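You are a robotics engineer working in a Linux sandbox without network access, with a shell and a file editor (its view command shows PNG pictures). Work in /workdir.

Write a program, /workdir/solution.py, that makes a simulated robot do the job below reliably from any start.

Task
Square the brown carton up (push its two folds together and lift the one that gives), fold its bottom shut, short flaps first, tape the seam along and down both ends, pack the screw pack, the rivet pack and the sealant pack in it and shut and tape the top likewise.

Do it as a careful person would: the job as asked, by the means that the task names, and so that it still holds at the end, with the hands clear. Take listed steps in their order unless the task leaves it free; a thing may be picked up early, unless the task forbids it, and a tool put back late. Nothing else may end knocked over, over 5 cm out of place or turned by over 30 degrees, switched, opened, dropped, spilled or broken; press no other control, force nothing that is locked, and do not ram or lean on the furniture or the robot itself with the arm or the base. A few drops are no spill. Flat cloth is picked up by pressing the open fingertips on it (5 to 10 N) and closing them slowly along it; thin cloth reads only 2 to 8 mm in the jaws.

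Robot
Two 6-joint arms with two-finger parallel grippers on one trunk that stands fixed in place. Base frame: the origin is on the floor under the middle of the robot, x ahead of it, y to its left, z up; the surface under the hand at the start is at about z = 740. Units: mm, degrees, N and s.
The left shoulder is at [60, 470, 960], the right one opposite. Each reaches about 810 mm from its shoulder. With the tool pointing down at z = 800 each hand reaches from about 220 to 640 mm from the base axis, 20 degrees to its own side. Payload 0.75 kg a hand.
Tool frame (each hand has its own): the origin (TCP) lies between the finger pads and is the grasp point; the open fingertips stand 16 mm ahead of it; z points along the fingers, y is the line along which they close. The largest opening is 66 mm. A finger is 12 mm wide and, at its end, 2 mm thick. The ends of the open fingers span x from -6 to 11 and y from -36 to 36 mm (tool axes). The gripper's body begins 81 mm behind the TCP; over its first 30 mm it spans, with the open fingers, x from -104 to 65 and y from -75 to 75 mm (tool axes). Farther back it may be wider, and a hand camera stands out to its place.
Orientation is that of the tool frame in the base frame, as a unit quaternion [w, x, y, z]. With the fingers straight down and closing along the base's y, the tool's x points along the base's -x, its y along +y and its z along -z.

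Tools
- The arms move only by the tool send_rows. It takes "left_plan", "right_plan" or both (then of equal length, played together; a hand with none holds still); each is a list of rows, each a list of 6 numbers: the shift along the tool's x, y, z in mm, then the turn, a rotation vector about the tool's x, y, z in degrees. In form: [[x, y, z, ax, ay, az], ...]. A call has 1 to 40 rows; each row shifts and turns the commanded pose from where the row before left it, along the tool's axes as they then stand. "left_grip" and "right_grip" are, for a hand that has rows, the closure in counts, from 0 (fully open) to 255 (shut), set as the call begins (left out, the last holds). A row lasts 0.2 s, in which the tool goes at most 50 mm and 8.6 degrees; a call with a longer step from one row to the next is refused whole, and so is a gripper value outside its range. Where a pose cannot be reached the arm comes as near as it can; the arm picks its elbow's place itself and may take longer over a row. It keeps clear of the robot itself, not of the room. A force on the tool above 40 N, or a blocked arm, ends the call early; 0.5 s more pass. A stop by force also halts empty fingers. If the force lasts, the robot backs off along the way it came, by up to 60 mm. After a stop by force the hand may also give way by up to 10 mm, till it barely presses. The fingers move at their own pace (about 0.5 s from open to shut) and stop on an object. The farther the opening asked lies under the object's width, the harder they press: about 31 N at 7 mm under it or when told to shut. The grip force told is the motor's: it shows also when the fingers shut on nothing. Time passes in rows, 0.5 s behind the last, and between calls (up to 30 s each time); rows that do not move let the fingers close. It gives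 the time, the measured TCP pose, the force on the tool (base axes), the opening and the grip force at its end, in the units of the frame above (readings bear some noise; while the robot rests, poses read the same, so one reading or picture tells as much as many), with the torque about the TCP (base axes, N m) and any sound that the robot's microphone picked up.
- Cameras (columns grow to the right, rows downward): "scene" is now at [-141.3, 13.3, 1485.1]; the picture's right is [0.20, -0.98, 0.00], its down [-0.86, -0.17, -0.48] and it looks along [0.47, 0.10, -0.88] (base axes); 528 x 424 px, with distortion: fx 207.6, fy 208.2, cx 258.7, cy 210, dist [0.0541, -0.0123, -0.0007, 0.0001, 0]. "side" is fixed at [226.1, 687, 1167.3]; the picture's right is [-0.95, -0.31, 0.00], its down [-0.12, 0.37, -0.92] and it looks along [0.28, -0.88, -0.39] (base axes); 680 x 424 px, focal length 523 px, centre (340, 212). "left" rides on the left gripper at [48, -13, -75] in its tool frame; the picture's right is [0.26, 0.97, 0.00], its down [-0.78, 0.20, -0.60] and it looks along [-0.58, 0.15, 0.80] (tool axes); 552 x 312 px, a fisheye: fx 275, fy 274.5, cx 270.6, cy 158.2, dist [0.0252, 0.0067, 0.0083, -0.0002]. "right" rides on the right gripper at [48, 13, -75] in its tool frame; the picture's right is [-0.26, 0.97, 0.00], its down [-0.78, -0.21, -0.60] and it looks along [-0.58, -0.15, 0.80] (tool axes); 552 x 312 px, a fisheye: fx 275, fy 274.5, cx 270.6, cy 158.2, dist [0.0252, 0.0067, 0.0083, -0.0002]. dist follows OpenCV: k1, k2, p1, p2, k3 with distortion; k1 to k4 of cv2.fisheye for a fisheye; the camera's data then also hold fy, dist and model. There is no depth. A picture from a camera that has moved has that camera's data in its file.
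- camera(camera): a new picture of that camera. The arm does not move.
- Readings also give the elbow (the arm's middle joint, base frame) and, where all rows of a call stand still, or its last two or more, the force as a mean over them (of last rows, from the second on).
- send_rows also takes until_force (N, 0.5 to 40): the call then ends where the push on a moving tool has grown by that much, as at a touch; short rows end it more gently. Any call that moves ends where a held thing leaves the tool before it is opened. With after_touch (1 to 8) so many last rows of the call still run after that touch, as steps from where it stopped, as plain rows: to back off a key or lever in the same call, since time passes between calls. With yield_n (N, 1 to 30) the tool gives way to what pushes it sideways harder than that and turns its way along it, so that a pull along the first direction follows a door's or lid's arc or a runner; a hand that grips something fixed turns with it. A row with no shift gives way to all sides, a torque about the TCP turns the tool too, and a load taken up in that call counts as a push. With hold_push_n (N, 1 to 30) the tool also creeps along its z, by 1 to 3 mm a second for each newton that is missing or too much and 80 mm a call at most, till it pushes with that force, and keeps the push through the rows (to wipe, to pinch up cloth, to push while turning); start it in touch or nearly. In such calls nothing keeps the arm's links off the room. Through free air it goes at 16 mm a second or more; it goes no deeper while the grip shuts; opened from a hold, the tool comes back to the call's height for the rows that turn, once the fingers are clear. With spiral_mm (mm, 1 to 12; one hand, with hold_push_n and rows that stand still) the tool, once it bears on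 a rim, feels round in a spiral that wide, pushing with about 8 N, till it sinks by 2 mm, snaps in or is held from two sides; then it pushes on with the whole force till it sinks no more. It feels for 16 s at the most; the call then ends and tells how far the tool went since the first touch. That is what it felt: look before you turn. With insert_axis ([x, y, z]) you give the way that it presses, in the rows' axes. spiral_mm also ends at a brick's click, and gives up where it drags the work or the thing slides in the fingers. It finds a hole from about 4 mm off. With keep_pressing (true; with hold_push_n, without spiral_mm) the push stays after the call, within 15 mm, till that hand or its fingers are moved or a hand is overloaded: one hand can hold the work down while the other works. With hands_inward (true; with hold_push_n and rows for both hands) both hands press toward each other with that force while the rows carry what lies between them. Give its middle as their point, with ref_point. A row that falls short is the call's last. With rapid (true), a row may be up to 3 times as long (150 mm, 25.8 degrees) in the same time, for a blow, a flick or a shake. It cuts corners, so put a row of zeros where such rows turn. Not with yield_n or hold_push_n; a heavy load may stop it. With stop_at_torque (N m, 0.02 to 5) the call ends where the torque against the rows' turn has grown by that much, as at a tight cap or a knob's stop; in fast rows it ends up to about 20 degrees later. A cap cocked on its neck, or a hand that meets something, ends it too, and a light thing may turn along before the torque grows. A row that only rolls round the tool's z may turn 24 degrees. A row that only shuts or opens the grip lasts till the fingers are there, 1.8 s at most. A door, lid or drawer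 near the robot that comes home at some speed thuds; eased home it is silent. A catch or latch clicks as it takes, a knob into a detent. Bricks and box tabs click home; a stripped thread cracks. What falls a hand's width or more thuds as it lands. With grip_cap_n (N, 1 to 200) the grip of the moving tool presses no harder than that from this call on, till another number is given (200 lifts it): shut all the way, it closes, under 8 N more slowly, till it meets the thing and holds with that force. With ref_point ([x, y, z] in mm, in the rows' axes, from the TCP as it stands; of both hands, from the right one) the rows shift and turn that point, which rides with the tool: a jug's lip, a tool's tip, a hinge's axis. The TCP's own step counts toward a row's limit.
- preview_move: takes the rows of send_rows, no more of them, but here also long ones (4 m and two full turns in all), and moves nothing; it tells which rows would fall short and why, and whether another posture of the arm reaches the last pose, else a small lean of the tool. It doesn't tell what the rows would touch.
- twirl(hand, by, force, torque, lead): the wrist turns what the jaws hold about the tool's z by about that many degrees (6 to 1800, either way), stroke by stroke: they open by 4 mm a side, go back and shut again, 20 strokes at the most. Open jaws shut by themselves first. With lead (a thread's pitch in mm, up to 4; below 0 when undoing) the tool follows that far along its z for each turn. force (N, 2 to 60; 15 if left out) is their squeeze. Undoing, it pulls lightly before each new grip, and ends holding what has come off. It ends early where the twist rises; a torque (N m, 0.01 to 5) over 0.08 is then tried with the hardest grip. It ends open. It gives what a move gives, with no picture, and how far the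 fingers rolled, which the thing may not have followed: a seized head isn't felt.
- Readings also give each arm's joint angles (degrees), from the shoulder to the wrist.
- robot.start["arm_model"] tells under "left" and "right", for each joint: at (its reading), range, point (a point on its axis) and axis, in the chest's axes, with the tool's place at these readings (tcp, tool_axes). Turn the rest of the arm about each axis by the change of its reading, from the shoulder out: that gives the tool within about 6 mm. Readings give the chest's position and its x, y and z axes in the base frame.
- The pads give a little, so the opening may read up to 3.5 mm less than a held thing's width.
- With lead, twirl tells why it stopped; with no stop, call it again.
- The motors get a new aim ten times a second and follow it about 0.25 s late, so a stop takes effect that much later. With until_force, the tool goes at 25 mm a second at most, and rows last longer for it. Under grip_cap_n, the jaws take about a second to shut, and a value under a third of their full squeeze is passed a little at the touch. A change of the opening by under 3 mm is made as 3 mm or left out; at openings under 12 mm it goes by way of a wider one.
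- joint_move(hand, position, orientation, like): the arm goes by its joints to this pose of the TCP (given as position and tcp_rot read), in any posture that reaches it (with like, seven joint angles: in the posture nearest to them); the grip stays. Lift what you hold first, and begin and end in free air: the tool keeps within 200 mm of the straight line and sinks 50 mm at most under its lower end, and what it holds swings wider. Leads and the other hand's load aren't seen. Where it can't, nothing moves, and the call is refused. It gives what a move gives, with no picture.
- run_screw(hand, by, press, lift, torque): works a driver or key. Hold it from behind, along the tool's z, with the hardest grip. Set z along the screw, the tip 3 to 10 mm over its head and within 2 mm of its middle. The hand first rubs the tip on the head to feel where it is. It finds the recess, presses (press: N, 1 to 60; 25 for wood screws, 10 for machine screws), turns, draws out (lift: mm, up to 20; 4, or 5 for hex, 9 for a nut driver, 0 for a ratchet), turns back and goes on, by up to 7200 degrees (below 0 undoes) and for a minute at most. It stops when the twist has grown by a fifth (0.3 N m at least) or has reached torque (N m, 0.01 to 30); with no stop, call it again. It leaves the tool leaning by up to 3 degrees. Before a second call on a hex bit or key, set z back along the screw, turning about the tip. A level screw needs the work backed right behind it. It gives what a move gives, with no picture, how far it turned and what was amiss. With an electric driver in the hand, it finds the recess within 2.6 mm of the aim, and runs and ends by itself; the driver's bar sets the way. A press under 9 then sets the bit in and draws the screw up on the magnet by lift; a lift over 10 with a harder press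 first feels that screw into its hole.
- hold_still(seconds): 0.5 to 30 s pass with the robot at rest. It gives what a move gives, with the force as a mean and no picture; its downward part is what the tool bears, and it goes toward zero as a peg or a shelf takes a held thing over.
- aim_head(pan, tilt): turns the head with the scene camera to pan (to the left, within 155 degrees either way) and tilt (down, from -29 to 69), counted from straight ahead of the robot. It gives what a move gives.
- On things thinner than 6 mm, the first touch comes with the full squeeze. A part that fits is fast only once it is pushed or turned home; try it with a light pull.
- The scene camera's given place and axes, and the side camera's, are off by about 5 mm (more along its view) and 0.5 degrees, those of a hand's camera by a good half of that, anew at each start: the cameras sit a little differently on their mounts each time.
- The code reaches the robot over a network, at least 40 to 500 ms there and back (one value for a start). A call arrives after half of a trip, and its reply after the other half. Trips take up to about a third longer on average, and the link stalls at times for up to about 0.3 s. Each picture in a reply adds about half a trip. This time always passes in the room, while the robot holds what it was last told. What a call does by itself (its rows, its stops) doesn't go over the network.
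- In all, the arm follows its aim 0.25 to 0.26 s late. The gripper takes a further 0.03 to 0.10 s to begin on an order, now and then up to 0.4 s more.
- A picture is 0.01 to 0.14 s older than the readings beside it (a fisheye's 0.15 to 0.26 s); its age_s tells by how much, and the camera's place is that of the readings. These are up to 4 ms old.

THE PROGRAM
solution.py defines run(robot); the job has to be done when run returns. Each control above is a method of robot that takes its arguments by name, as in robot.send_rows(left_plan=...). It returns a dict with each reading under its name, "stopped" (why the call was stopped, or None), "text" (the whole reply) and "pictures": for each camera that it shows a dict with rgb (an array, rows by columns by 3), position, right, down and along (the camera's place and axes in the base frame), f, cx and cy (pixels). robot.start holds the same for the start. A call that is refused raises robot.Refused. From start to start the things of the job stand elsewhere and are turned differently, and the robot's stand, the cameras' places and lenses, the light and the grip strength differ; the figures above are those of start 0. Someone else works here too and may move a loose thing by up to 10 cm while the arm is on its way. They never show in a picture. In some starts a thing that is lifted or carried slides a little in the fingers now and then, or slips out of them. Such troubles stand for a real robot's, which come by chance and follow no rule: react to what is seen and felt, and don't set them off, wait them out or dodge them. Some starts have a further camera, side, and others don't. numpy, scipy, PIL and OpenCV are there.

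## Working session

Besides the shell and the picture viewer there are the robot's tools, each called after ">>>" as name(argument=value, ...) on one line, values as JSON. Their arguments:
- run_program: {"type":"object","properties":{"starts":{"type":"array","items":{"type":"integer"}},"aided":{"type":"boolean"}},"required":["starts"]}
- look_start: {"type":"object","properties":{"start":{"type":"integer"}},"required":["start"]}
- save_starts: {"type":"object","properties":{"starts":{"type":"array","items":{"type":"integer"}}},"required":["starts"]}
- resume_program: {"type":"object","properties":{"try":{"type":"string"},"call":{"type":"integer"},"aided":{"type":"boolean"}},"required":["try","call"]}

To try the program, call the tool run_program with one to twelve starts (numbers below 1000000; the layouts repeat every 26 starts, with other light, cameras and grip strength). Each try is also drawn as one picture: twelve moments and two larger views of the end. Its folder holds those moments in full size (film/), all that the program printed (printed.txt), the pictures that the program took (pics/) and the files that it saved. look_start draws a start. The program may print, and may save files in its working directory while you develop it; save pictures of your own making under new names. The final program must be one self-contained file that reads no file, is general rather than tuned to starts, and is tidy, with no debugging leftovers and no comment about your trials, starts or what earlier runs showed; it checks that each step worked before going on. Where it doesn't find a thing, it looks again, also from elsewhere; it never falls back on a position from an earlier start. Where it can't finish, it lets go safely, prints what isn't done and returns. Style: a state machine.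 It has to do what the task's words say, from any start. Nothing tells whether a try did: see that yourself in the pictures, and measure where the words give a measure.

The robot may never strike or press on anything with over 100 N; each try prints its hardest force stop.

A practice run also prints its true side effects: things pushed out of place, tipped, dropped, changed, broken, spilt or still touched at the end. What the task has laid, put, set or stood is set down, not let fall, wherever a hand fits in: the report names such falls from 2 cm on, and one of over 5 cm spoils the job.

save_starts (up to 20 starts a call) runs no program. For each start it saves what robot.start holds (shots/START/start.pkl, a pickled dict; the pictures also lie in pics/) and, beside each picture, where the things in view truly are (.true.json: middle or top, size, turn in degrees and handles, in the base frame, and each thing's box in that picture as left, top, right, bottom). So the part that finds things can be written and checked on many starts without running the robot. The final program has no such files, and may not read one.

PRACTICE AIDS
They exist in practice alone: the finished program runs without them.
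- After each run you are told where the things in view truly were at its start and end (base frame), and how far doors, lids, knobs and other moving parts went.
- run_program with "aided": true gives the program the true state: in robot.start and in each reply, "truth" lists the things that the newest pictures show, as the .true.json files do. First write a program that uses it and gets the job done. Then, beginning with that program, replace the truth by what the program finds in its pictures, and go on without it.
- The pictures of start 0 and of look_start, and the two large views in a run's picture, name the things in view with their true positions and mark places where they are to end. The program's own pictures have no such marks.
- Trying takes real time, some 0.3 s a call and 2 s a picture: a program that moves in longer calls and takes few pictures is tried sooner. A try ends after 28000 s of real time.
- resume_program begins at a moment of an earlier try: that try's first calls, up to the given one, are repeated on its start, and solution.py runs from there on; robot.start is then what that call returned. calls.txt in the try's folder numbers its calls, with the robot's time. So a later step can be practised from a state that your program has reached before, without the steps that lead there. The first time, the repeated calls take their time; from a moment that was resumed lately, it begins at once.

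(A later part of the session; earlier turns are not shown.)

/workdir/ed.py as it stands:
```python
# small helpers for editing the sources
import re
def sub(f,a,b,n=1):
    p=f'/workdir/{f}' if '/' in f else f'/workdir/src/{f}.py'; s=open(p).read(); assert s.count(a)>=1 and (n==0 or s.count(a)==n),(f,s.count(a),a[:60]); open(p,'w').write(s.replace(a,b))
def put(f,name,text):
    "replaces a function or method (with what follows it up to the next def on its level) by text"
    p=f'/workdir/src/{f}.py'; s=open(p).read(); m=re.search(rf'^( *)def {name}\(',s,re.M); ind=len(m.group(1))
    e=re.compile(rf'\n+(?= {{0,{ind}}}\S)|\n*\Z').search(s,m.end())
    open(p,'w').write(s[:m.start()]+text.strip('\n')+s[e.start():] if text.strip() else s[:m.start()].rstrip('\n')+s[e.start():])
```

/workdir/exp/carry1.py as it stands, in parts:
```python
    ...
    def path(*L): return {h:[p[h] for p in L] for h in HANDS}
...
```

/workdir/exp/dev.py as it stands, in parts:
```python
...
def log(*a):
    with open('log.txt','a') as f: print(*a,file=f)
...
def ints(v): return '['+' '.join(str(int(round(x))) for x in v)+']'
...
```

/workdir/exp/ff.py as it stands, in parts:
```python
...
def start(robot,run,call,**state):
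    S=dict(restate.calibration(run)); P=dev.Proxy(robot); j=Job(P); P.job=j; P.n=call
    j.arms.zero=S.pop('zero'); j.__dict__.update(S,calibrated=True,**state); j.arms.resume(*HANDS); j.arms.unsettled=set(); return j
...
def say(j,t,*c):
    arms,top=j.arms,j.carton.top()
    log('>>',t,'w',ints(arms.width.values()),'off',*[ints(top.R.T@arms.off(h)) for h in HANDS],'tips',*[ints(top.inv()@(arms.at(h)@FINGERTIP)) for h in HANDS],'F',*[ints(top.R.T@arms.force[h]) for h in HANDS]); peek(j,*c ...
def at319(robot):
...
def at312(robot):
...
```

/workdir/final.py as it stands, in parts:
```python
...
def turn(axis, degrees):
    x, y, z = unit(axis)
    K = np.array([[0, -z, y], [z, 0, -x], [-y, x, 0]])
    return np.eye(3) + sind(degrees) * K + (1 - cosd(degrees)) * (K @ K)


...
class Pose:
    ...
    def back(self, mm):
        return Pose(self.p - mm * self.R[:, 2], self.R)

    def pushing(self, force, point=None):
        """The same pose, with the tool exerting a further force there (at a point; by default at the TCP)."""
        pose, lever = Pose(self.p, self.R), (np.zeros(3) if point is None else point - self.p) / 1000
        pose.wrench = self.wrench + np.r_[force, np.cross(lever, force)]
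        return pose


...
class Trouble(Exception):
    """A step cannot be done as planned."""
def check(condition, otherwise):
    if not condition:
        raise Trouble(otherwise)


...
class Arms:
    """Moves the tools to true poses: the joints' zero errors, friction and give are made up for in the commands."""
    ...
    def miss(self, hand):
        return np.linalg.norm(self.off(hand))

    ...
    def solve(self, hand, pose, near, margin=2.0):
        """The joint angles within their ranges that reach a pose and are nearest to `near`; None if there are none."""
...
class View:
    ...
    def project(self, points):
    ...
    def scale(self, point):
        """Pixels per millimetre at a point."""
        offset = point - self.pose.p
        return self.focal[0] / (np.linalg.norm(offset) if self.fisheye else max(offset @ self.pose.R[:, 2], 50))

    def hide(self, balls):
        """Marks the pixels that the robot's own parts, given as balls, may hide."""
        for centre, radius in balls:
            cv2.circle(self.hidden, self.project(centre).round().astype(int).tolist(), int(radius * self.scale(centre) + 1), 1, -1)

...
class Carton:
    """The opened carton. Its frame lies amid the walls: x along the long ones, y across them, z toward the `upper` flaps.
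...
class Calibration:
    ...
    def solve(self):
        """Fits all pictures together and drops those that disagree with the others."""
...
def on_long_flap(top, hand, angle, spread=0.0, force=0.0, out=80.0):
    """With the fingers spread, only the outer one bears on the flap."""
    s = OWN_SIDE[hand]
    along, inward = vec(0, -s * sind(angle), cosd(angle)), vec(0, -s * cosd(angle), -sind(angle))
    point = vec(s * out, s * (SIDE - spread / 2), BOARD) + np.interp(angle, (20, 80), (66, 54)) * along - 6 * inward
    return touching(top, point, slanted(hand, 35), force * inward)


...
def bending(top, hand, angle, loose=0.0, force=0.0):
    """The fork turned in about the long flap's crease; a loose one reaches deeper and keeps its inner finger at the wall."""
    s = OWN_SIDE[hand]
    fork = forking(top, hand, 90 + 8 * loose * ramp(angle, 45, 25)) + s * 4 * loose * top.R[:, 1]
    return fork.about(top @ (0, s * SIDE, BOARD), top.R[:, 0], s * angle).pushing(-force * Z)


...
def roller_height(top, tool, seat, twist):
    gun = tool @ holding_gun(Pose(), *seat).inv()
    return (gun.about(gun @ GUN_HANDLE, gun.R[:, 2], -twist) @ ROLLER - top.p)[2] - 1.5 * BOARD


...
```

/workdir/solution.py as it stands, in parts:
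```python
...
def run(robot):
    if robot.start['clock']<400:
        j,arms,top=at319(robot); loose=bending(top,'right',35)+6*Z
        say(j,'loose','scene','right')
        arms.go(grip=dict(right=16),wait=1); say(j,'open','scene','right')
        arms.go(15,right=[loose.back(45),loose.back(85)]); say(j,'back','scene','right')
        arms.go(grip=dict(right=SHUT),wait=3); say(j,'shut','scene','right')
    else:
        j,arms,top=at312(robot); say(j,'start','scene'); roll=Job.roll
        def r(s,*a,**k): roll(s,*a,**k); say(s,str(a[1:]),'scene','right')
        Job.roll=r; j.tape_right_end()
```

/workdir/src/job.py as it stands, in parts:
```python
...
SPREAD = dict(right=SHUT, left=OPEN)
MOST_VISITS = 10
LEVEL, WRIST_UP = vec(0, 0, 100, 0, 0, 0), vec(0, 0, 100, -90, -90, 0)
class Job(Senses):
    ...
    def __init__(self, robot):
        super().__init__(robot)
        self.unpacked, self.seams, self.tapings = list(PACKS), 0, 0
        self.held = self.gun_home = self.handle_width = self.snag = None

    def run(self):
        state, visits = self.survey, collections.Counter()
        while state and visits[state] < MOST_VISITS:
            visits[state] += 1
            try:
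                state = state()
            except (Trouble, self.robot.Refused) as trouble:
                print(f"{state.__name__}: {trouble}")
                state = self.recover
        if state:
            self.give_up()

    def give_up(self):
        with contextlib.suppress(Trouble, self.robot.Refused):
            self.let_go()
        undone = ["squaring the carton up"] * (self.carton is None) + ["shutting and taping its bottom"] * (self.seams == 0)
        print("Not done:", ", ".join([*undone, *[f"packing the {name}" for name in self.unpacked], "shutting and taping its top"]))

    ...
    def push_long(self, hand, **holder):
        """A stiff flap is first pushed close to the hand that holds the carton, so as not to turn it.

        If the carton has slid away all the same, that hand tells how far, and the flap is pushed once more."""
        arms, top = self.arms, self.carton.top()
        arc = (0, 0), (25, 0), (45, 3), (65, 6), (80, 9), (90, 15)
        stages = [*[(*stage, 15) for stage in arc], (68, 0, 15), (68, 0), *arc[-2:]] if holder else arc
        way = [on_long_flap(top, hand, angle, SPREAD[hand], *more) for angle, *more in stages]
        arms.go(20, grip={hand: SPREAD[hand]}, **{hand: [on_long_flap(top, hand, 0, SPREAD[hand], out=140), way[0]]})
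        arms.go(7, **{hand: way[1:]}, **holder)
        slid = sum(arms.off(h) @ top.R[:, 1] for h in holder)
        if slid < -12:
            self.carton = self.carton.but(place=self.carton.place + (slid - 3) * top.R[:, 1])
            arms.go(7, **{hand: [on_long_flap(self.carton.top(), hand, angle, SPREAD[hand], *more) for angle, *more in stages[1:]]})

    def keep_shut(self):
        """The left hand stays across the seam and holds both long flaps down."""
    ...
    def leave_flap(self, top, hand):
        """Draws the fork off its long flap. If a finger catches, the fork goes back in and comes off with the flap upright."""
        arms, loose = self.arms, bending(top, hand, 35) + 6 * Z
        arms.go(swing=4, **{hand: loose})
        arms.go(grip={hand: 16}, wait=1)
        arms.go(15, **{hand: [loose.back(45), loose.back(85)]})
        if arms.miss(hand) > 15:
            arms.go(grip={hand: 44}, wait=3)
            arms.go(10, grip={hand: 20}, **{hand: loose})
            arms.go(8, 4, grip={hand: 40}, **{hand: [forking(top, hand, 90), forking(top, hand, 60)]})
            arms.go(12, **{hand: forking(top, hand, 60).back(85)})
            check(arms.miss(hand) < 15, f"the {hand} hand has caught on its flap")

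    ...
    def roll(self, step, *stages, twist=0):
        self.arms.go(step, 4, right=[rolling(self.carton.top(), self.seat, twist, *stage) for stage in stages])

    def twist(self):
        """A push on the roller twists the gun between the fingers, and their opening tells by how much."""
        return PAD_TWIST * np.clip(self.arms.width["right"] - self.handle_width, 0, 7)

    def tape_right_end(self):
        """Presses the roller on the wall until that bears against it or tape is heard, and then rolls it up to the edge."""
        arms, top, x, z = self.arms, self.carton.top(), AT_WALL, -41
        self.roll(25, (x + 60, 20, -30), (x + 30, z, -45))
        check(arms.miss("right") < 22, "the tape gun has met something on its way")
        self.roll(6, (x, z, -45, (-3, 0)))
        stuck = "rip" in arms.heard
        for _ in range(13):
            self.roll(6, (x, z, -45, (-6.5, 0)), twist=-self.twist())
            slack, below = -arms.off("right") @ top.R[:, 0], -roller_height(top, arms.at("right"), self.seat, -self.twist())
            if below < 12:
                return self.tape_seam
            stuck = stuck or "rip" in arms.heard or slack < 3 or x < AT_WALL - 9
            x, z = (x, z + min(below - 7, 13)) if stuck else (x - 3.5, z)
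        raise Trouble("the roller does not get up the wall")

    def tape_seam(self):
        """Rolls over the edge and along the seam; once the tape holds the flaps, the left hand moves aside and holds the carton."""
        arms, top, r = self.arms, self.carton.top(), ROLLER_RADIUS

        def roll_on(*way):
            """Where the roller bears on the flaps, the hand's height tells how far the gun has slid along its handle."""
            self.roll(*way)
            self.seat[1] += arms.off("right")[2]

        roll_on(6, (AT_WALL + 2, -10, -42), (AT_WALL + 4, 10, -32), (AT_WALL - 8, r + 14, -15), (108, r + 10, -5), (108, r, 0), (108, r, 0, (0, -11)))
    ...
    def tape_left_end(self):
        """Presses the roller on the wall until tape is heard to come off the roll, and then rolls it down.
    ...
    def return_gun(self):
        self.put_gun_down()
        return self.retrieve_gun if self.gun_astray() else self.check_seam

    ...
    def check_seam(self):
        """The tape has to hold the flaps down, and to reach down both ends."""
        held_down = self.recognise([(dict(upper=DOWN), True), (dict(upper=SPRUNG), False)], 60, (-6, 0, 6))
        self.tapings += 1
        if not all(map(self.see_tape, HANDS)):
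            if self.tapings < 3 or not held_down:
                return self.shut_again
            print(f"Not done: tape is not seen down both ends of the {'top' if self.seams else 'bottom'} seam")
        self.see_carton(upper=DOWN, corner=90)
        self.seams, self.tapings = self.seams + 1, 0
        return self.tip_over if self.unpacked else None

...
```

View /workdir/v/b.png

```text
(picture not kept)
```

View /workdir/v/a.png

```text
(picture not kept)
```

```bash
cd /workdir && cat src/fit.py && sed -n 1,111p src/shapes.py | grep -n -i -A12 'gun' | head -90
```

```text
# ---------------------------------------------------------------- fitting solid things to pictures

def silhouette(view, solids):
    """How many of some convex solids, each given by its corners, cover each pixel; two at the most."""
    blank = np.zeros(view.light.shape, np.uint8)
    hulls = [cv2.convexHull((16 * view.project(corners)).astype(np.int32)) for corners in solids]
    return np.minimum(sum(cv2.fillConvexPoly(blank.copy(), hull, 1, shift=4) for hull in hulls), 2)


class Fit:
    """Fits a thing to the pixels of its colour. `solids` gives its convex parts for the numbers x, y, yaw and maybe more."""

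    def __init__(self, view, colour, solids):
        self.view, self.colour, self.solids = view, colour.astype(np.float32), solids

    def slide(self, numbers, reach):
        """The best place within some millimetres for the silhouette as it is, and its score."""
        view, solids = self.view, self.solids(*numbers)
        cover, middle = silhouette(view, solids), np.concatenate(solids).mean(0)
        around = cv2.distanceTransform((cover == 0).astype(np.uint8), cv2.DIST_L2, 3) < 20 * view.scale(middle)
        (u, v, w, h), r = cv2.boundingRect(around.astype(np.uint8)), int(reach * view.scale(middle))
        if not w:
            return 0.0, numbers
        evidence = np.pad((self.colour - 0.4) * (1 - view.hidden), r)[v:v + h + 2 * r, u:u + w + 2 * r]
        pattern = np.where(cover > 0, cover, -1.5 * around)[v:v + h, u:u + w].astype(np.float32)
        _, score, _, corner = cv2.minMaxLoc(cv2.matchTemplate(evidence, pattern, cv2.TM_CCORR))
        shift = view.at_height(view.project(middle) + corner - r, middle[2]) - middle
        return score, np.r_[numbers[:2] + shift[:2], numbers[2:]]

    def search(self, guesses, reach):
        rough = sorted((self.slide(vec(*guess), reach) for guess in guesses), key=lambda found: -found[0])
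        return max((self.slide(numbers, 15) for _, numbers in rough[:20]), key=lambda found: found[0])[1]

    def rim(self, numbers):
        """Unhidden points of the silhouette's rim, as weights of the solids' corners, with their pixels and outward normals."""
        view, solids = self.view, self.solids(*numbers)
        corners, first, weights, normals = np.concatenate(solids), 0, [], []
        pixels, one = view.project(corners), np.eye(len(corners))
        for solid in solids:
            hull = first + cv2.convexHull(pixels[first:first + len(solid)].astype(np.float32), returnPoints=False).ravel()
            for a, b in zip(hull, np.roll(hull, -1)):
                du, dv = pixels[b] - pixels[a]
                count = int(np.hypot(du, dv) / 2.5)
                weights += [one[a] + (k + 0.5) / count * (one[b] - one[a]) for k in range(count)]
                normals += [unit((dv, -du)) for _ in range(count)]
            first += len(solid)
        weights, normals = np.array(weights), np.array(normals)
        pixels = view.project(weights @ corners)
        covered = sample(silhouette(view, solids), pixels + (1.5 + 3 * view.scale(corners[0])) * normals) > 0
        free = ~covered & (sample(view.hidden, pixels + 2 * normals, 1) + sample(view.hidden, pixels - 2 * normals, 1) < 0.5)
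        return weights[free], pixels[free], normals[free]

    def refine(self, numbers, spread):
        """The numbers with which the rim lies on the colour's border, and the share of the rim that then does."""
        view, start, share = self.view, numbers, 0.0
        near = 1 + view.scale(self.solids(*numbers)[0][0])
        for reach in near * vec(5, 3, 2, 2):
            weights, pixels, normals = self.rim(numbers)
            if len(pixels) < 10:
                return numbers, 0.0
            scan = Scan(pixels, normals, reach)
            at_border = ramp(np.maximum(scan(self.colour, -2), scan(self.colour, -3.5)) - scan(self.colour, 2.5), 0.1, 0.5)
            step = np.linalg.norm(scan(view.hues, 0.75) - scan(view.hues, -0.75), axis=2)
            i, found, normals = scan.best(np.sqrt(step) * at_border * (scan(view.hidden, 2) < 0.5), 0.25)
            errors = lambda n: ((view.project(weights[i] @ np.concatenate(self.solids(*n))) - found) * normals).sum(1)
            numbers = least_squares(lambda n: np.r_[errors(n) * 3 / reach, (n - start) / spread], numbers, loss="cauchy", x_scale=spread, max_nfev=8).x
            share = (np.abs(errors(numbers)) < near).sum() / len(pixels)
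        return numbers, share


def colour_of(name, view, place):
    """How much each pixel has the colour of a pack or of the gun's red parts, judged against what lies around a place."""
    def around(image, percent):
        return np.percentile(np.r_[0, (values := view.ground_map(image * (1 - view.hidden), place, (160, 160), 5))[values != 0]], percent)

    if name == GUN:
        return view.scarlet
    if name == "rivet pack":
        return ramp(view.yellow - 1.5 * view.red, 0.15, 0.5) * ramp(view.red, -0.05, 0.05)
    if name == "screw pack":
        return ramp(around(view.brown, 50) - view.brown, 0.12, 0.35) * ramp(view.light, 0.15, 0.3)
    white = view.light * (np.abs(view.brown) < 0.22)
    dim, bright = around(white, (50, 98))
    return ramp(white, 0.8 * dim + 0.2 * bright, 0.45 * dim + 0.55 * bright + 1e-3)


def disc(radius, z):
    """Points round the axis of the gun's roll."""
    return [(36.5 + radius * cosd(a), 9.7 + radius * sind(a), z) for a in range(0, 360, 15)]


def coloured_parts(name, pose):
    if name == GUN:
        handle = np.concatenate([CORNERS * half for half in ((64, 11.5, 11.4), (64, 7.5, 15.4))]) + (-86.7, -18, 0)
        return [pose @ handle, pose @ disc(37, 24.5)]
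    corners = pack_block(name, pose).corners()
    return [corners, corners[1::2]]


def find_thing(view, name, guess, reach, yaws):
    """Pose of a pack or the gun near a guess, lying as in that, and how well it fits. A fallen gun hides much of its own outline."""
    level, fallen = lambda x, y, yaw: Pose((x, y, guess.p[2]), turn(Z, yaw - yaw_of(guess)) @ guess.R), roll_of(guess)
    fit = Fit(view, colour_of(name, view, guess), lambda *numbers: coloured_parts(name, level(*numbers))[:1 if fallen else 2])
    numbers = vec(*guess.p[:2], yaw_of(guess))
    for far in (reach, 20) if reach else ():
        numbers = fit.search([(*numbers[:2], yaw_of(guess) + yaw) for yaw in yaws], far)
    if fallen:
        best = minimize(lambda n: -likeness(view, level(*n)), numbers, method="Nelder-Mead",
                        options=dict(initial_simplex=numbers + (12, 12, 5) * np.eye(4, 3), xatol=1, fatol=0.01))
        return level(*best.x), -best.fun
    numbers, share = fit.refine(numbers, vec(20, 20, 10))
    return level(*numbers), share


def likeness(view, gun):
    """How well the red and the brown of a picture agree with those of the gun, its parts painted from the farthest on."""
    eye, (handle, hub) = gun.inv() @ view.pose.p, coloured_parts(GUN, gun)
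    plate = gun @ [(x, y, -28) for x, y in ((-36, -31), (-36, 22), (68, 25), (145, -47), (137, -56))]
    parts = [(plate, 1), (gun @ disc(37, -24.5), 2), (gun @ (disc(52, -24) + disc(52, 24)), 3), (hub, 2)][::1 if eye[2] > 0 else -1]
    parts.insert(0 if eye[0] > -20 or eye[2] < -20 else 4, (handle, 2))
    painted = np.zeros(view.light.shape, np.uint8)
    for corners, colour in parts:
        painted[silhouette(view, [corners]) > 0] = colour
    side = 1 + int(80 * view.scale(gun.p))
    near = (cv2.dilate(painted, np.ones((side, side))) > 0) & (view.hidden < 0.5)
    red, is_red, is_tape = view.scarlet[near], painted[near] == 2, painted[near] == 3
    tape = ramp(view.brown[near], 0.3, 0.42) * ramp((view.yellow - 1.1 * view.red)[near], -0.04, 0.04)
    return red[is_red].sum() / (np.maximum(red, is_red).sum() + 5) * (0.5 + 0.5 * tape[is_tape].sum() / (is_tape.sum() + 5))


def find_gun(views, places, reach, rests):
    """The gun's pose near one of some places in the first of some pictures, lying in one of the given ways, and its likeness in all."""
    guns = [find_thing(views[0], GUN, on_bench(*place[:2], yaw) @ rest, reach, range(-90, 90, 12))[0]
            for place, rest, yaw in itertools.product(places, rests, (0, 180))]
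    return max(((gun, np.mean([likeness(view, gun) for view in views])) for gun in guns), key=lambda found: found[1])


def spill(view, name, pose):
    """How far a thing's colour goes on around it, as it does where a part of something larger has been mistaken for it."""
    away = cv2.distanceTransform((silhouette(view, coloured_parts(name, pose)) == 0).astype(np.uint8), cv2.DIST_L2, 3)
    return np.r_[0, colour_of(name, view, pose)[(away > 1.5) & (away < 25 * view.scale(pose.p))]].mean()


def find_carton(view, guess, reach, yaws=(0,), corners=(0,)):
    """The carton near a guess, with its flaps as in that, and how well it fits."""
    shape = lambda x, y, yaw, corner=guess.corner: guess.but(place=on_bench(x, y, yaw), corner=corner)
    fit = Fit(view, view.card_in_glare, lambda *numbers: [panel.corners() for panel in shape(*numbers).panels()])
    count = 3 + (len(corners) > 1)
    numbers = fit.search([(*guess.place.p[:2], yaw_of(guess.place) + yaw, guess.corner + corner)[:count] for yaw in yaws for corner in corners], reach)
    numbers, share = fit.refine(numbers, vec(20, 20, 8, 10)[:count])
    return shape(*numbers), share


def support(view, carton):
    """By how many pixels of a carton's silhouette those that look like cardboard outnumber the others."""
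    covered = silhouette(view, [panel.corners() for panel in carton.panels()]) > 0
    return ((2 * view.card_in_glare - 1) * (1 - view.hidden))[covered].sum()
8:GUN = "tape gun"
9-CORNERS = np.array(list(itertools.product((-1, 1), repeat=3)), float)
10:GUN_RESTS = [Pose(height * Z, turn(Y, -pitch) @ turn(X, roll))      # the ways in which the gun can lie, the first on its side plate
11-             for roll, pitch, height in ((0, 0, 29), (90, 7, 47), (180, 4, 27), (-90, 21, 49), (-90, -49, 87))]
12-
13-
14-def on_bench(x, y, yaw):
15-    return Pose((x, y, BENCH), turn(Z, yaw))
16-
17-
18-def yaw_of(pose):
19-    return heading(pose.R[:, 0])
20-
21-
22-class Block:
--
44:def roll_of(gun):
45:    """The turn about its handle, in whole quarters, by which the gun lies otherwise than on its side plate."""
46:    return wrap(90 * round(heading(gun.R[2, :0:-1]) / 90))
47-
48-
49:def gun_on_bench(place, roll):
50:    """The gun with its handle level, rolled by an angle."""
51:    corners = np.concatenate([block.corners() for block in gun_blocks(Pose(R=turn(X, roll)))])
52-    return Pose((*place.p[:2], BENCH - corners[:, 2].min()), turn(Z, yaw_of(place)) @ turn(X, roll))
53-
54-
55:def gun_blocks(pose):
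56-    return [Block(pose @ Pose(middle), half) for middle, half in
57-            (((37, 9, 0), (50, 52, 29)), ((-85, -18, 0), (70, 12, 29)), ((115, -35, 0), (40, 30, 29)))]
58-
59-
60-@functools.cache
61-def hand_points(opening):
62-    """Points on the surface of a gripper, in its tool frame."""
63-    g = opening / 2
64-    parts = [[(16, -2, 10, s * g, s * (g + 2)), (-21, -14, 17, s * (g + 4), s * (g + 16)), (-72, -24, 26, s * (g + 8), s * (g + 36))]
65-             for s in (-1, 1)]
66-    parts += [[(-77, -30, 30, -62, 62), (-98, -32, 32, -62, 62)], [(-70, 36, 62, -24, 24), (-95, 36, 65, -24, 24)],
67-              [(-96, -104, -65, -21, 21), (-136, -110, -36, -21, 21)], [(-98, -36, 22, -25, 25), (-160, -28, 28, -28, 28), (-220, -28, 28, -28, 28)]]
```

```bash
cd /workdir && cat > /tmp/e1.py <<'EOF'
import sys; sys.path.insert(0,'/workdir')
from ed import *
sub('view','''            cv2.circle(self.hidden, self.project(centre).round().astype(int).tolist(), int(radius * self.scale(centre) + 1), 1, -1)''',
'''            pixel = np.clip(self.project(centre), -5000, 5000)
            cv2.circle(self.hidden, pixel.round().astype(int).tolist(), int(radius * self.scale(centre) + 1), 1, -1)''')
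sub('job','''        self.held = self.gun_home = self.handle_width = self.snag = None
''','''        self.held = self.gun_home = self.handle_width = self.snag = None
        self.troubles = Trouble, robot.Refused, ValueError, cv2.error
''')
sub('job','except (Trouble, self.robot.Refused) as trouble:','except self.troubles as trouble:')
sub('job','contextlib.suppress(Trouble, self.robot.Refused)','contextlib.suppress(*self.troubles)')
sub('job','MOST_VISITS = 10','MOST_VISITS, MOST_TAPINGS = 12, 5')
sub('job','self.tapings < 3','self.tapings < MOST_TAPINGS')
sub('job','''        arms.go(20, grip={hand: SPREAD[hand]}, **{hand: [on_long_flap(top, hand, 0, SPREAD[hand], out=140), way[0]]})
        arms.go(7, **{hand: way[1:]}, **holder)
''','''        arms.go(20, grip={hand: max(SPREAD[hand], 16)}, **{hand: [on_long_flap(top, hand, 0, SPREAD[hand], out=145), way[0]]})
        arms.go(7, grip={hand: SPREAD[hand]}, **{hand: way[1:]}, **holder)
''')
sub('job','[loose.back(45), loose.back(85)]','[loose.back(45), loose.back(97)]')
put('job','tape_right_end','''
    def tape_right_end(self):
        """Presses the roller on the wall until that bears against it or tape is heard, and then rolls it up to the edge.

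        If the tape snaps or none comes off, the roller has left the wall: it goes down again and presses deeper."""
        arms, top, x, low = self.arms, self.carton.top(), AT_WALL, -41
        self.roll(25, (x + 60, 20, -30), (x + 30, low, -45))
        check(arms.miss("right") < 22, "the tape gun has met something on its way")
        self.roll(6, (x, low, -45, (-3, 0)))
        z, stuck, ripped, retries = low, "rip" in arms.heard, False, 2
        for _ in range(24):
            self.roll(6, (x, z, -45, (-6.5, 0)), twist=-self.twist())
            slack, below = -arms.off("right") @ top.R[:, 0], -roller_height(top, arms.at("right"), self.seat, -self.twist())
            log("      climb", ints([x - AT_WALL, z, slack, below, self.twist()]), arms.heard[-60:])
            stuck, ripped = stuck or "rip" in arms.heard or slack < 3 or x < AT_WALL - 9, z > low and (ripped or "rip" in arms.heard)
            if retries and z > low and ("snap" in arms.heard or below < 12 and not ripped):
                self.roll(6, (x + 10, z, -45), (x + 10, low, -45), (x, low, -45, (-3, 0)))
                x, z, retries = x - 4, low, retries - 1
            elif below < 12:
                return self.tape_seam
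            else:
                x, z = (x, z + min(below - 7, 13)) if stuck else (x - 3.5, z)
            check(z < 25, "the roller does not get up the wall")
        raise Trouble("the roller does not get up the wall")
''')
sub('shapes','(-90, 21, 49), (-90, -49, 87))]','(-90, 21, 49), (-90, 35, 39), (-90, -49, 87))]')
EOF
python3 /tmp/e1.py && cat solution.py | head -40; cat exp/restate.py | head -60; grep -a -h -i 'climb\|slack' runs/138_start312/log.txt | head; grep -n BENCH src/shapes.py | head -3
```

```text
import sys; sys.path.insert(0,'/workdir/exp')
from ff import *
def run(robot):
    if robot.start['clock']<400:
        j,arms,top=at319(robot); loose=bending(top,'right',35)+6*Z
        say(j,'loose','scene','right')
        arms.go(grip=dict(right=16),wait=1); say(j,'open','scene','right')
        arms.go(15,right=[loose.back(45),loose.back(85)]); say(j,'back','scene','right')
        arms.go(grip=dict(right=SHUT),wait=3); say(j,'shut','scene','right')
    else:
        j,arms,top=at312(robot); say(j,'start','scene'); roll=Job.roll
        def r(s,*a,**k): roll(s,*a,**k); say(s,str(a[1:]),'scene','right')
        Job.roll=r; j.tape_right_end()
# rebuilds the job's state from a clean run's pictures: restate.py RUN_startN
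import sys; sys.path.insert(0,'/workdir/exp')
from dev import *
def pictures(run):
    D=f'/workdir/runs/{run}/'; calls=[int(l.split()[0]) for l in open(D+'calls.txt') if l.split()[-1]=='camera']
    F=[f for f in sorted(glob.glob(D+'pics/*.png')) if '/000_' not in f]; assert len(F)==len(calls),(len(F),len(calls))
    return [(c,f.split('_')[-1][:-4],f) for c,f in zip(calls,F)]
def raw(f): return View(dict(json.load(open(f[:-3]+'json')),rgb=cv2.imread(f)[:,:,::-1]))
def read_joints(h,v): return min(postures(h,v.pose@MOUNT[h].inv()),key=lambda q:np.abs(q-PARK).sum())
def scene(f,err=np.zeros(6),hands=HANDS):
    v=raw(f); v.pose=nudge(v.pose,err); v.hide(b for h in hands for b in arm_balls(h,PARK,66)); return v
def handview(f,h,S):
    v=raw(f); v.pose=arm_points(h,read_joints(h,v)+S['zero'][h])[2]@S['mount'][h]; v.hidden[:]=~in_clear_view(np.dstack(np.indices(v.hidden.shape)[::-1])); return v
def calibration(run):
    name=f'/workdir/runs/{run}/cal.pkl'
    if not os.path.exists(name):
        P=pictures(run); flat=search_flat(scene(P[0][2])); fit=Calibration(scene(P[1][2]),flat)
        for c,h,f in P[2:]:
            if h=='scene': break
            v=raw(f); q=read_joints(h,v); v.hidden[:]=~in_clear_view(np.dstack(np.indices(v.hidden.shape)[::-1])); fit.add(h,q,v)
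        print('errors',np.round(fit.solve(),2))
        pickle.dump(dict(zero=fit.zero,mount=fit.mount,scene_error=fit.scene_error,flat=flat),open(name,'wb'))
    return pickle.load(open(name,'rb'))
def save(run,call,**more):
    S=calibration(run); zero=S.pop('zero')
    pickle.dump((call,({**S,'calibrated':True,**more},dict(zero=zero))),open(f'/workdir/runs/{run}/ck_{call}.pkl','wb'))
3:BENCH, TABLE = 740.0, 833.0             # heights of the work bench and of the robot's own table
15:    return Pose((x, y, BENCH), turn(Z, yaw))
52:    return Pose((*place.p[:2], BENCH - corners[:, 2].min()), turn(Z, yaw_of(place)) @ turn(X, roll))
```

```bash
cd /workdir && cat runs/138_start312/log.txt | head -60; cat exp/dev.py | head -80
```

```text
-- now for real
      seat [-2.4 -1.5 -1.9  0.8  1. ] 0.9181346
>> start w [66 22] off [-3 -2 -2] [-4 3 -6] tips [-83 -1 8] [371 79 144] F [-2 -1 19] [0 1 -9]
   truth@212: Kbf=90 [carton 325 -187 876 y-76 t90] fbf=90 lbf=90 lw=90 [gun 563 -526 1028 y173 t87] rbf=90
#213 t433 R[472 -476 996] e[2 4 2] a0 F[2 0 -1] w22 g21
>> ((196.1, 20, -30), (166.1, -41, -45)) w [66 22] off [-3 -2 -2] [-4 3 2] tips [-83 -1 8] [313 11 71] F [-3 -2 18] [0 2 -1]
   truth@215: Kbf=90 [carton 325 -187 876 y-76 t90] fbf=90 lbf=90 lw=90 [gun 483 -457 953 y103 t90] rbf=90
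#216 t435 R[465 -447 994] e[3 4 1] a0 F[5 -4 -9] w22 g21 heard: rip
>> ((136.1, -41, -45, (-3, 0)),) w [66 22] off [-4 -2 -2] [-3 4 1] tips [-84 -1 7] [284 11 69] F [-3 -1 19] [5 4 -9]
   truth@218: Kbf=90 [carton 325 -187 876 y-76 t90] fbf=90 lbf=90 lw=90 [gun 476 -429 951 y103 t90] rbf=90
#219 t436 R[464 -442 994] e[2 9 1] a1 F[6 -5 -9] w22 g21
>> ((136.1, -41, -45, (-6.5, 0)),) w [66 22] off [-4 -2 -2] [-8 4 1] tips [-84 -1 7] [278 11 69] F [-3 -2 19] [6 4 -9]
   truth@221: Kbf=90 [carton 325 -187 876 y-76 t90] fbf=90 lbf=90 lw=90 [gun 476 -425 950 y104 t90] rbf=90
#222 t437 R[462 -439 1004] e[0 12 -2] a2 F[2 -3 -10] w24 g22
>> ((136.1, -28, -45, (-6.5, 0)),) w [66 24] off [-4 -2 -2] [-12 3 -2] tips [-84 -1 7] [275 10 79] F [-3 -1 19] [4 2 -10]
   truth@224: Kbf=90 [carton 325 -187 876 y-76 t90] fbf=90 lbf=90 lw=90 [gun 473 -423 959 y104 t90] rbf=90
#225 t439 R[462 -438 1017] e[-1 12 -3] a2 F[1 -4 -10] w25 g21 heard: rip
>> ((136.1, -15, -45, (-6.5, 0)),) w [66 25] off [-4 -2 -2] [-12 2 -3] tips [-84 -1 7] [274 9 92] F [-3 -2 19] [4 0 -10]
   truth@227: Kbf=90 [carton 325 -187 876 y-76 t90] fbf=90 lbf=90 lw=90 [gun 473 -422 971 y104 t90] rbf=90
#228 t440 R[463 -439 1032] e[1 12 0] a2 F[2 -3 -10] w26 g21
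>> ((136.1, -2, -45, (-6.5, 0)),) w [66 26] off [-4 -2 -2] [-11 4 0] tips [-84 -1 7] [275 11 108] F [-3 0 20] [3 1 -10]
   truth@230: Kbf=90 [carton 325 -187 876 y-76 t90] fbf=90 lbf=90 lw=90 [gun 475 -422 987 y104 t90] rbf=90
#231 t442 R[464 -442 1043] e[2 9 2] a1 F[1 -5 -10] w28 g21
>> ((136.1, np.float64(6.211714068541392), -45, (-6.5, 0)),) w [66 28] off [-4 -2 -2] [-8 4 2] tips [-84 -1 7] [278 11 119] F [-3 -1 19] [5 0 -10]
   truth@233: Kbf=90 [carton 325 -187 876 y-76 t90] fbf=90 lbf=90 lw=90 [gun 475 -424 997 y104 t90] rbf=90
# loads the sources into one namespace
import sys, pickle, json, os, glob
ORDER=open('/workdir/src/ORDER').read().split()
for _n in ORDER: exec(compile(open(f'/workdir/src/{_n}.py').read(),f'/workdir/src/{_n}.py','exec'))
np.set_printoptions(precision=1,suppress=True,linewidth=200)
def log(*a):
    with open('log.txt','a') as f: print(*a,file=f)
def short(n): return ''.join('K' if w=='back' else w[0] for w in n.split())
class Proxy:
    """counts and logs the calls, keeps pictures with the calibrated state"""
    def __init__(s,robot): s.r=robot; s.start=robot.start; s.Refused=robot.Refused; s.n=0; s.job=None; s.seen={}; s.quiet=False; s.ex=[]; s.clock=0
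    def __getattr__(s,name):
        def call(**kw):
            r=getattr(s.r,name)(**kw); s.n+=1; j=s.job
            if name=='camera':
                c=kw['camera']; p=r['pictures'][c]; T=r.get('truth') or []
                T={t['name'].replace('brown carton ',''):t for t in (T['things'] if isinstance(T,dict) else T)}; s.seen.update(T)
                cv2.imwrite(f'p{s.n:03d}_{c}.png',np.asarray(p['rgb'])[:,:,::-1])
                pickle.dump(dict(pic=p,truth=T,cam=c,at={h:j.arms.at(h) for h in HANDS},q={h:j.arms.joints(h) for h in HANDS},w=j.arms.width,state=state(j)[0]),open(f'p{s.n:03d}_{c}.pkl','wb'))
            elif name=='send_rows':
                s.seen={}; s.clock=r['clock']; s.last=r
                s.ex+=[l.replace('the force on the tool ','').split('; the comm')[0].replace('approached as far as the arm can','').replace(' (1 is at the shoulder)','').replace('(the readings are from after the stop)','') for l in r['text'].split('\n') if not l.startswith(('clock','left_','right_','chest','head','left joints','right joints','stops so far'))]
            return r
        return call
def ints(v): return '['+' '.join(str(int(round(x))) for x in v)+']'
_move=Arms.move
def _logged(a,*p,**k):
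    P=a.robot; P.ex=[]; ok=_move(a,*p,**k); o=f"#{P.n} t{P.clock:.0f}"
    for h in HANDS:
        if h in k or h in (k.get('grip') or {}):
            T,G=a.at(h),a.aim(h); o+=f" {h[0].upper()}{ints(T.p)} e{ints(T.p-G.p)} a{np.linalg.norm(rotvec(G.R.T@T.R)):.0f} F{ints(a.force[h])} w{a.width[h]:.0f}"+(f" g{P.last.get(h+'_grasp_force',0):.0f}" if a.opening[h]==0 and a.width[h]>10 else '')
            if ok: open('joints2.txt','a').write(json.dumps([h,P.n,a.goal[h].tolist(),a.joints(h).tolist(),a.give[h].tolist(),a.drift[h].tolist(),a.force[h].tolist()])+'\n')
    if any(P.ex) or not P.quiet: log(o,*P.ex)
    return ok
Arms.move=_logged
def state(j): return {k:v for k,v in j.__dict__.items() if k not in('robot','arms')},{k:v for k,v in j.arms.__dict__.items() if k in('zero','command','angles','goal','give','drift','unsettled','friction')}
def begin(robot,resume=None):
    P=Proxy(robot); j=Job(P); P.job=j
    if resume:
        P.n,(a,b)=pickle.load(open(glob.glob(f'/workdir/runs/{resume[0]}*/ck_{resume[1]}.pkl')[0],'rb')); j.__dict__.update(a); j.arms.__dict__.update(b)
        if 'command' not in b: j.arms.resume(*HANDS)
        elif 'goal' not in b:
            for h in HANDS: j.arms.goal[h]=min(postures(h,b['command'][h]),key=lambda q:np.abs(q-b.get('angles',j.arms.angles)[h]).sum())+b['zero'][h]
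    return j
def mark(j,name=''):
    j.arms.read(j.robot.hold_still(seconds=0.5)); pickle.dump((j.robot.n,state(j)),open(f'ck_{j.robot.n}.pkl','wb')); log('== checkpoint',j.robot.n,name)
def peek(j,*cams):
    for c in dict.fromkeys(c if c!='side' or c in j.robot.start['pictures'] else 'scene' for c in cams): j.robot.camera(camera=c)
    tell(j)
def tell(j):
    o=f'   truth@{j.robot.n}:'
    for n,t in sorted(j.robot.seen.items()):
        if 'now' in t and (abs(t['now'])>2.5 and short(n)!='Kw'): o+=f" {short(n)}={t['now']:.0f}"
        elif n in('brown carton','red tape gun'): o+=f" [{n.split()[-1]} {' '.join(str(int(x)) for x in t['centre'])} y{t['yaw']:.0f} t{t['tilt']:.0f}]"
    log(o)
def load(f):
    d=pickle.load(open(f,'rb')); v=View(d['pic']); c=d['cam']; s=d['state']
    if c=='scene': v.pose=nudge(v.pose,s['scene_error'])
    elif c!='side': v.pose=d['at'][c]@s['mount'][c]
    if c=='scene':
        for h in HANDS: v.hide(arm_balls(h,d['q'][h],d['w'][h]))
    elif c!='side': v.hidden[:]=~in_clear_view(np.indices(v.hidden.shape)[::-1].transpose(1,2,0))
    return v,d
def aim_cam(j,hand,eye,at,nod=8,near=None):
    best=None
    for roll in range(0,360,10):
        T=Pose(eye,axes(vec(*at)-eye,x=turn(Z,roll)@X))@MOUNT[hand].inv(); T=T.about(vec(*eye),T.R[:,1],-nod)
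        q=j.arms.solve(hand,T,PARK,margin=8)
        if q is None or q[4]<15: continue
        c=np.abs(q-PARK).sum()-T.p[2]
        if best is None or c<best[0]: best=(c,q)
    return best[1]
def true_box(j,cam='scene'):
    "frame of the standing carton from the truth: centre on the bench, x along the seam to the right; and the wall angle"
    peek(j,cam); S=j.robot.seen; f=vec(*S['brown carton']['centre'])-3*X; yaw=S['brown carton']['yaw']
    th=next((S[k]['now'] for k in('left wall','right wall') if k in S),90)
    return on_bench(*f[:2],yaw)@Pose((0,86.8,0)),th

def true_top(j,cam='scene'):
    "frame of the upper opening from the truth (standing carton, either end up)"
```

```bash
cd /workdir && cat > solution.py <<'EOF'
import sys; sys.path.insert(0,'/workdir/exp')
from ff import *
def run(robot):
    if robot.start['clock']<400:
        j,arms,top=at319(robot)
        make_way = [bending(top, "left", a, force=11).pushing(f * top.R[:, 1]) for a, f in ((48, 1), (40, 3), (25, 3), (20, 1), (20, 0))]
        for hand, other_hand in (("right", dict(left=make_way)), ("left", {})):
            j.leave_flap(top, hand); say(j,'left flap','scene')
            j.push_long(hand, **other_hand); say(j,'pushed','scene')
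        j.keep_shut(); say(j,'kept','scene')
    else:
        j,arms,top=at312(robot); roll=Job.roll; N=[0]
        def r(s,step,*a,**k):
            if a[0][1]>-20 and a[0][1]<10 and not N[0]: N[0]=1; a=[(a[0][0]+16,*a[0][1:])]; log('induced')
            roll(s,step,*a,**k)
        Job.roll=r; j.tape_right_end(); j.tape_seam(); j.tape_left_end(); j.return_gun(); j.check_seam()
EOF
cat > /tmp/reach.py <<'EOF'
import sys; sys.path.insert(0,'/workdir/exp')
from dev import *
a=Arms.__new__(Arms); bad=collections.Counter(); n=0; rng=np.random.default_rng(0)
for k in range(300):
    a.zero={h:rng.normal(0,1.5,6) for h in HANDS}; off=Pose((*rng.uniform(-20,20,2),0),turn(Z,rng.uniform(-5,5)))
    for lower in (0,90):
        top=Carton(WORK_PLACE@off,upper=CREASED,lower=lower).top(); n+=1
        for h in HANDS:
            loose=bending(top,h,35)+6*Z
            for nm,P in (('b85',loose.back(85)),('b97',loose.back(97)),('o140',on_long_flap(top,h,0,SPREAD[h],out=140)),('o145',on_long_flap(top,h,0,SPREAD[h],out=145))):
                if a.solve(h,P,PARK) is None: bad[h,lower,nm]+=1
print(n,bad)
EOF
python3 /tmp/reach.py
```

```text
600 Counter()
```

>>> resume_program(try="136_start312", call=211, aided=true)

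```text
start 312: the program ran to its end; ended at 534 s after 45 calls; force stops 0; side effects: parcel screws is still touched; parcel rivets is still touched; parcel sealant is still touched; picture: runs/139_start312/film.png
truly, at the start (base frame, mm): brown carton middle [480.0, -120.0, 742.0], turned -119.0 degrees; screw pack middle [335.0, 146.0, 760.0], turned -3.0 degrees; brown carton inside top [441.0, -99.0, 828.0], turned -119.0 degrees; rivet pack middle [428.0, 231.0, 758.0], turned -87.0 degrees; sealant pack middle [552.0, 128.0, 757.0], turned -63.0 degrees; brown carton back bottom flap middle [316.0, -225.0, 752.0], turned to 0.0 degrees (shut 90.0, open 0.0); brown carton front bottom flap middle [398.0, -75.0, 742.0], turned to 0.0 degrees (shut 90.0, open 0.0); brown carton back wall middle [399.0, -269.0, 752.0], turned to 178.0 degrees (shut 90.0, open 0.0); brown carton left bottom flap middle [418.0, -46.0, 749.0], turned to 0.0 degrees (shut 90.0, open 0.0); brown carton left wall middle [497.0, -89.0, 749.0], turned to 2.0 degrees (shut 90.0, open 0.0); brown carton back top flap middle [481.0, -314.0, 752.0], turned to 0.0 degrees (shut 90.0, open 0.0); brown carton front top flap middle [562.0, -165.0, 742.0], turned to 0.0 degrees (shut 90.0, open 0.0); brown carton left top flap middle [576.0, -132.0, 749.0], turned to 0.0 degrees (shut 90.0, open 0.0)
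truly, at the end (base frame, mm): brown carton middle [328.0, -194.0, 876.0], turned -76.0 degrees; screw pack middle [82.0, -89.0, 853.0], turned -90.0 degrees; brown carton inside top [412.0, -173.0, 921.0], turned -76.0 degrees; rivet pack middle [89.0, 1.0, 851.0], turned -90.0 degrees; sealant pack middle [82.0, 91.0, 850.0], turned -90.0 degrees; brown carton right bottom flap middle [431.0, -249.0, 923.0], turned to 90.0 degrees (shut 90.0, open 0.0); brown carton right wall middle [442.0, -291.0, 876.0], turned to 90.2 degrees (shut 90.0, open 0.0); brown carton front bottom flap middle [370.0, -184.0, 927.0], turned to 90.2 degrees (shut 90.0, open 0.0); brown carton back bottom flap middle [454.0, -162.0, 927.0], turned to 90.3 degrees (shut 90.0, open 0.0); red tape gun middle [479.0, -535.0, 769.0], turned -5.0 degrees; brown carton right top flap middle [441.0, -291.0, 787.0], turned to 0.3 degrees (shut 90.0, open 0.0)
truly, parts that move: brown carton back bottom flap turns from 90 (shut) to 0 (open) degrees: 0 at the start, 0 to 90.3 on the way, 90.3 at the end; brown carton front bottom flap turns from 90 (shut) to 0 (open) degrees: 0 at the start, 0 to 90.3 on the way, 90.2 at the end; brown carton back wall turns from 90 (shut) to 0 (open) degrees: 178 at the start, 89.7 to 178 on the way, 89.8 at the end; brown carton left bottom flap turns from 90 (shut) to 0 (open) degrees: 0 at the start, 0 to 90 on the way, 90 at the end; brown carton left wall turns from 90 (shut) to 0 (open) degrees: 2 at the start, 2 to 90.3 on the way, 90.2 at the end; brown carton back top flap turns from 90 (shut) to 0 (open) degrees: 0 at the start, 0 to 1.6 on the way, 1 at the end; brown carton front top flap turns from 90 (shut) to 0 (open) degrees: 0 at the start,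 -0.4 to 0.1 on the way, 0.1 at the end; brown carton left top flap turns from 90 (shut) to 0 (open) degrees: 0 at the start, -0.2 to 0 on the way, -0.2 at the end
```

```bash
cd /workdir && grep -a -v 'truth@' runs/139_start312/log.txt | cut -c1-150 | head -50; grep -a 'tape\|recog' runs/139_start312/log.txt | tail -4
```

```text
-- now for real
      seat [-2.4 -1.5 -1.9  0.8  1. ] 0.9181346
#212 t432 R[472 -476 996] e[3 4 2] a0 F[2 1 -2] w22 g21
#213 t434 R[465 -447 994] e[3 4 0] a0 F[5 -5 -9] w22 g21
#214 t435 R[464 -442 994] e[2 9 1] a1 F[5 -5 -8] w22 g20 heard: rip
      climb [0 -41 8 45 2] heard: rip
#215 t436 R[462 -438 1005] e[0 13 -2] a2 F[2 -3 -9] w24 g21
      climb [0 -28 13 41 7] 
induced
#216 t438 R[467 -447 1019] e[1 19 -1] a3 F[0 0 -8] w24 g21
      climb [0 -15 18 15 8] 
#217 t439 R[466 -444 1032] e[4 7 5] a1 F[5 -6 -7] w24 g21 heard: rip
      climb [0 -7 6 4 9] heard: rip
#218 t447 R[431 -304 1127] e[3 3 3] a0 F[-1 -2 7] w22 g21 heard: rip
#219 t452 R[404 -201 1129] e[1 5 0] a1 F[-2 -2 5] w22 g22 heard: rip, rip, rip
#221 t455 L[435 -38 977] e[-8 11 5] a8 F[-2 1 2] w30
#222 t458 L[434 -38 941] e[-9 11 -3] a8 F[-7 6 31] w30
#223 t462 R[362 -27 1126] e[1 2 -1] a1 F[-1 -7 0] w22 g21 heard: rip, rip
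#224 t470 R[319 127 1033] e[-7 7 24] a3 F[1 10 1] w23 g21
#225 t471 R[330 113 1008] e[4 -5 -1] a2 F[-2 3 -2] w23 g20
      roller [-27 3 0 2]
#226 t472 R[330 114 1003] e[4 -4 -6] a1 F[-3 -6 -2] w22 g20
      roller [-20 2 2 2]
#227 t473 R[329 117 1006] e[3 -1 -3] a1 F[-1 -11 -3] w22 g21
      roller [-11 2 4 2]
#228 t474 R[328 118 1006] e[2 2 -3] a1 F[0 8 -5] w22 g21
      roller [-10 2 4 5]
#229 t475 R[325 116 1001] e[-3 3 -8] a1 F[0 15 -7] w23 g21
      roller [-18 3 4 8]
#230 t475 R[323 115 1011] e[-5 3 2] a1 F[0 13 -7] w23 g21
      roller [-9 4 6 8]
#231 t476 R[324 113 1010] e[-5 3 1] a1 F[0 14 -6] w23 g21
      roller [-11 5 6 11]
#232 t477 R[324 110 1011] e[-4 1 2] a0 F[0 9 -5] w24 g21
      roller [-15 9 8 11]
#233 t478 R[326 110 1011] e[-2 0 3] a1 F[-2 10 -6] w25 g21
      roller [-17 12 10 11]
#234 t478 R[326 110 1011] e[-2 1 2] a0 F[-2 6 -5] w26 g21
      roller [-20 15 12 11]
#235 t479 R[327 109 1010] e[-1 0 1] a0 F[-2 5 -4] w27 g21
      roller [-21 17 14 11]
#236 t480 R[327 110 1007] e[-1 1 7] a1 F[-3 6 -2] w27 g21
      roller [-22 18 16 11]
#237 t481 R[328 111 983] e[0 2 -8] a1 F[-3 5 -2] w28 g21
      roller [-47 21 18 11]
#239 t483 R[324 124 1001] e[-2 5 6] a1 F[-2 -9 -3] w26 g21 heard: snap
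#240 t491 L[293 469 1179] e[-81 -1 4] a8 F[-1 1 -4] w30
#241 t494 R[343 49 1088] e[-1 5 3] a0 F[2 9 -5] w23 g20
#242 t498 R[432 -316 1199] e[1 3 6] a1 F[5 3 -1] w22 g21
#243 t501 R[551 -509 1128] e[2 3 -9] a1 F[-6 2 -4] w22 g21
      recognise True:3088/0.85 False:2990/0.83
      tape [144 177 181 178] [86 108 105 102] [102 104 104]
```

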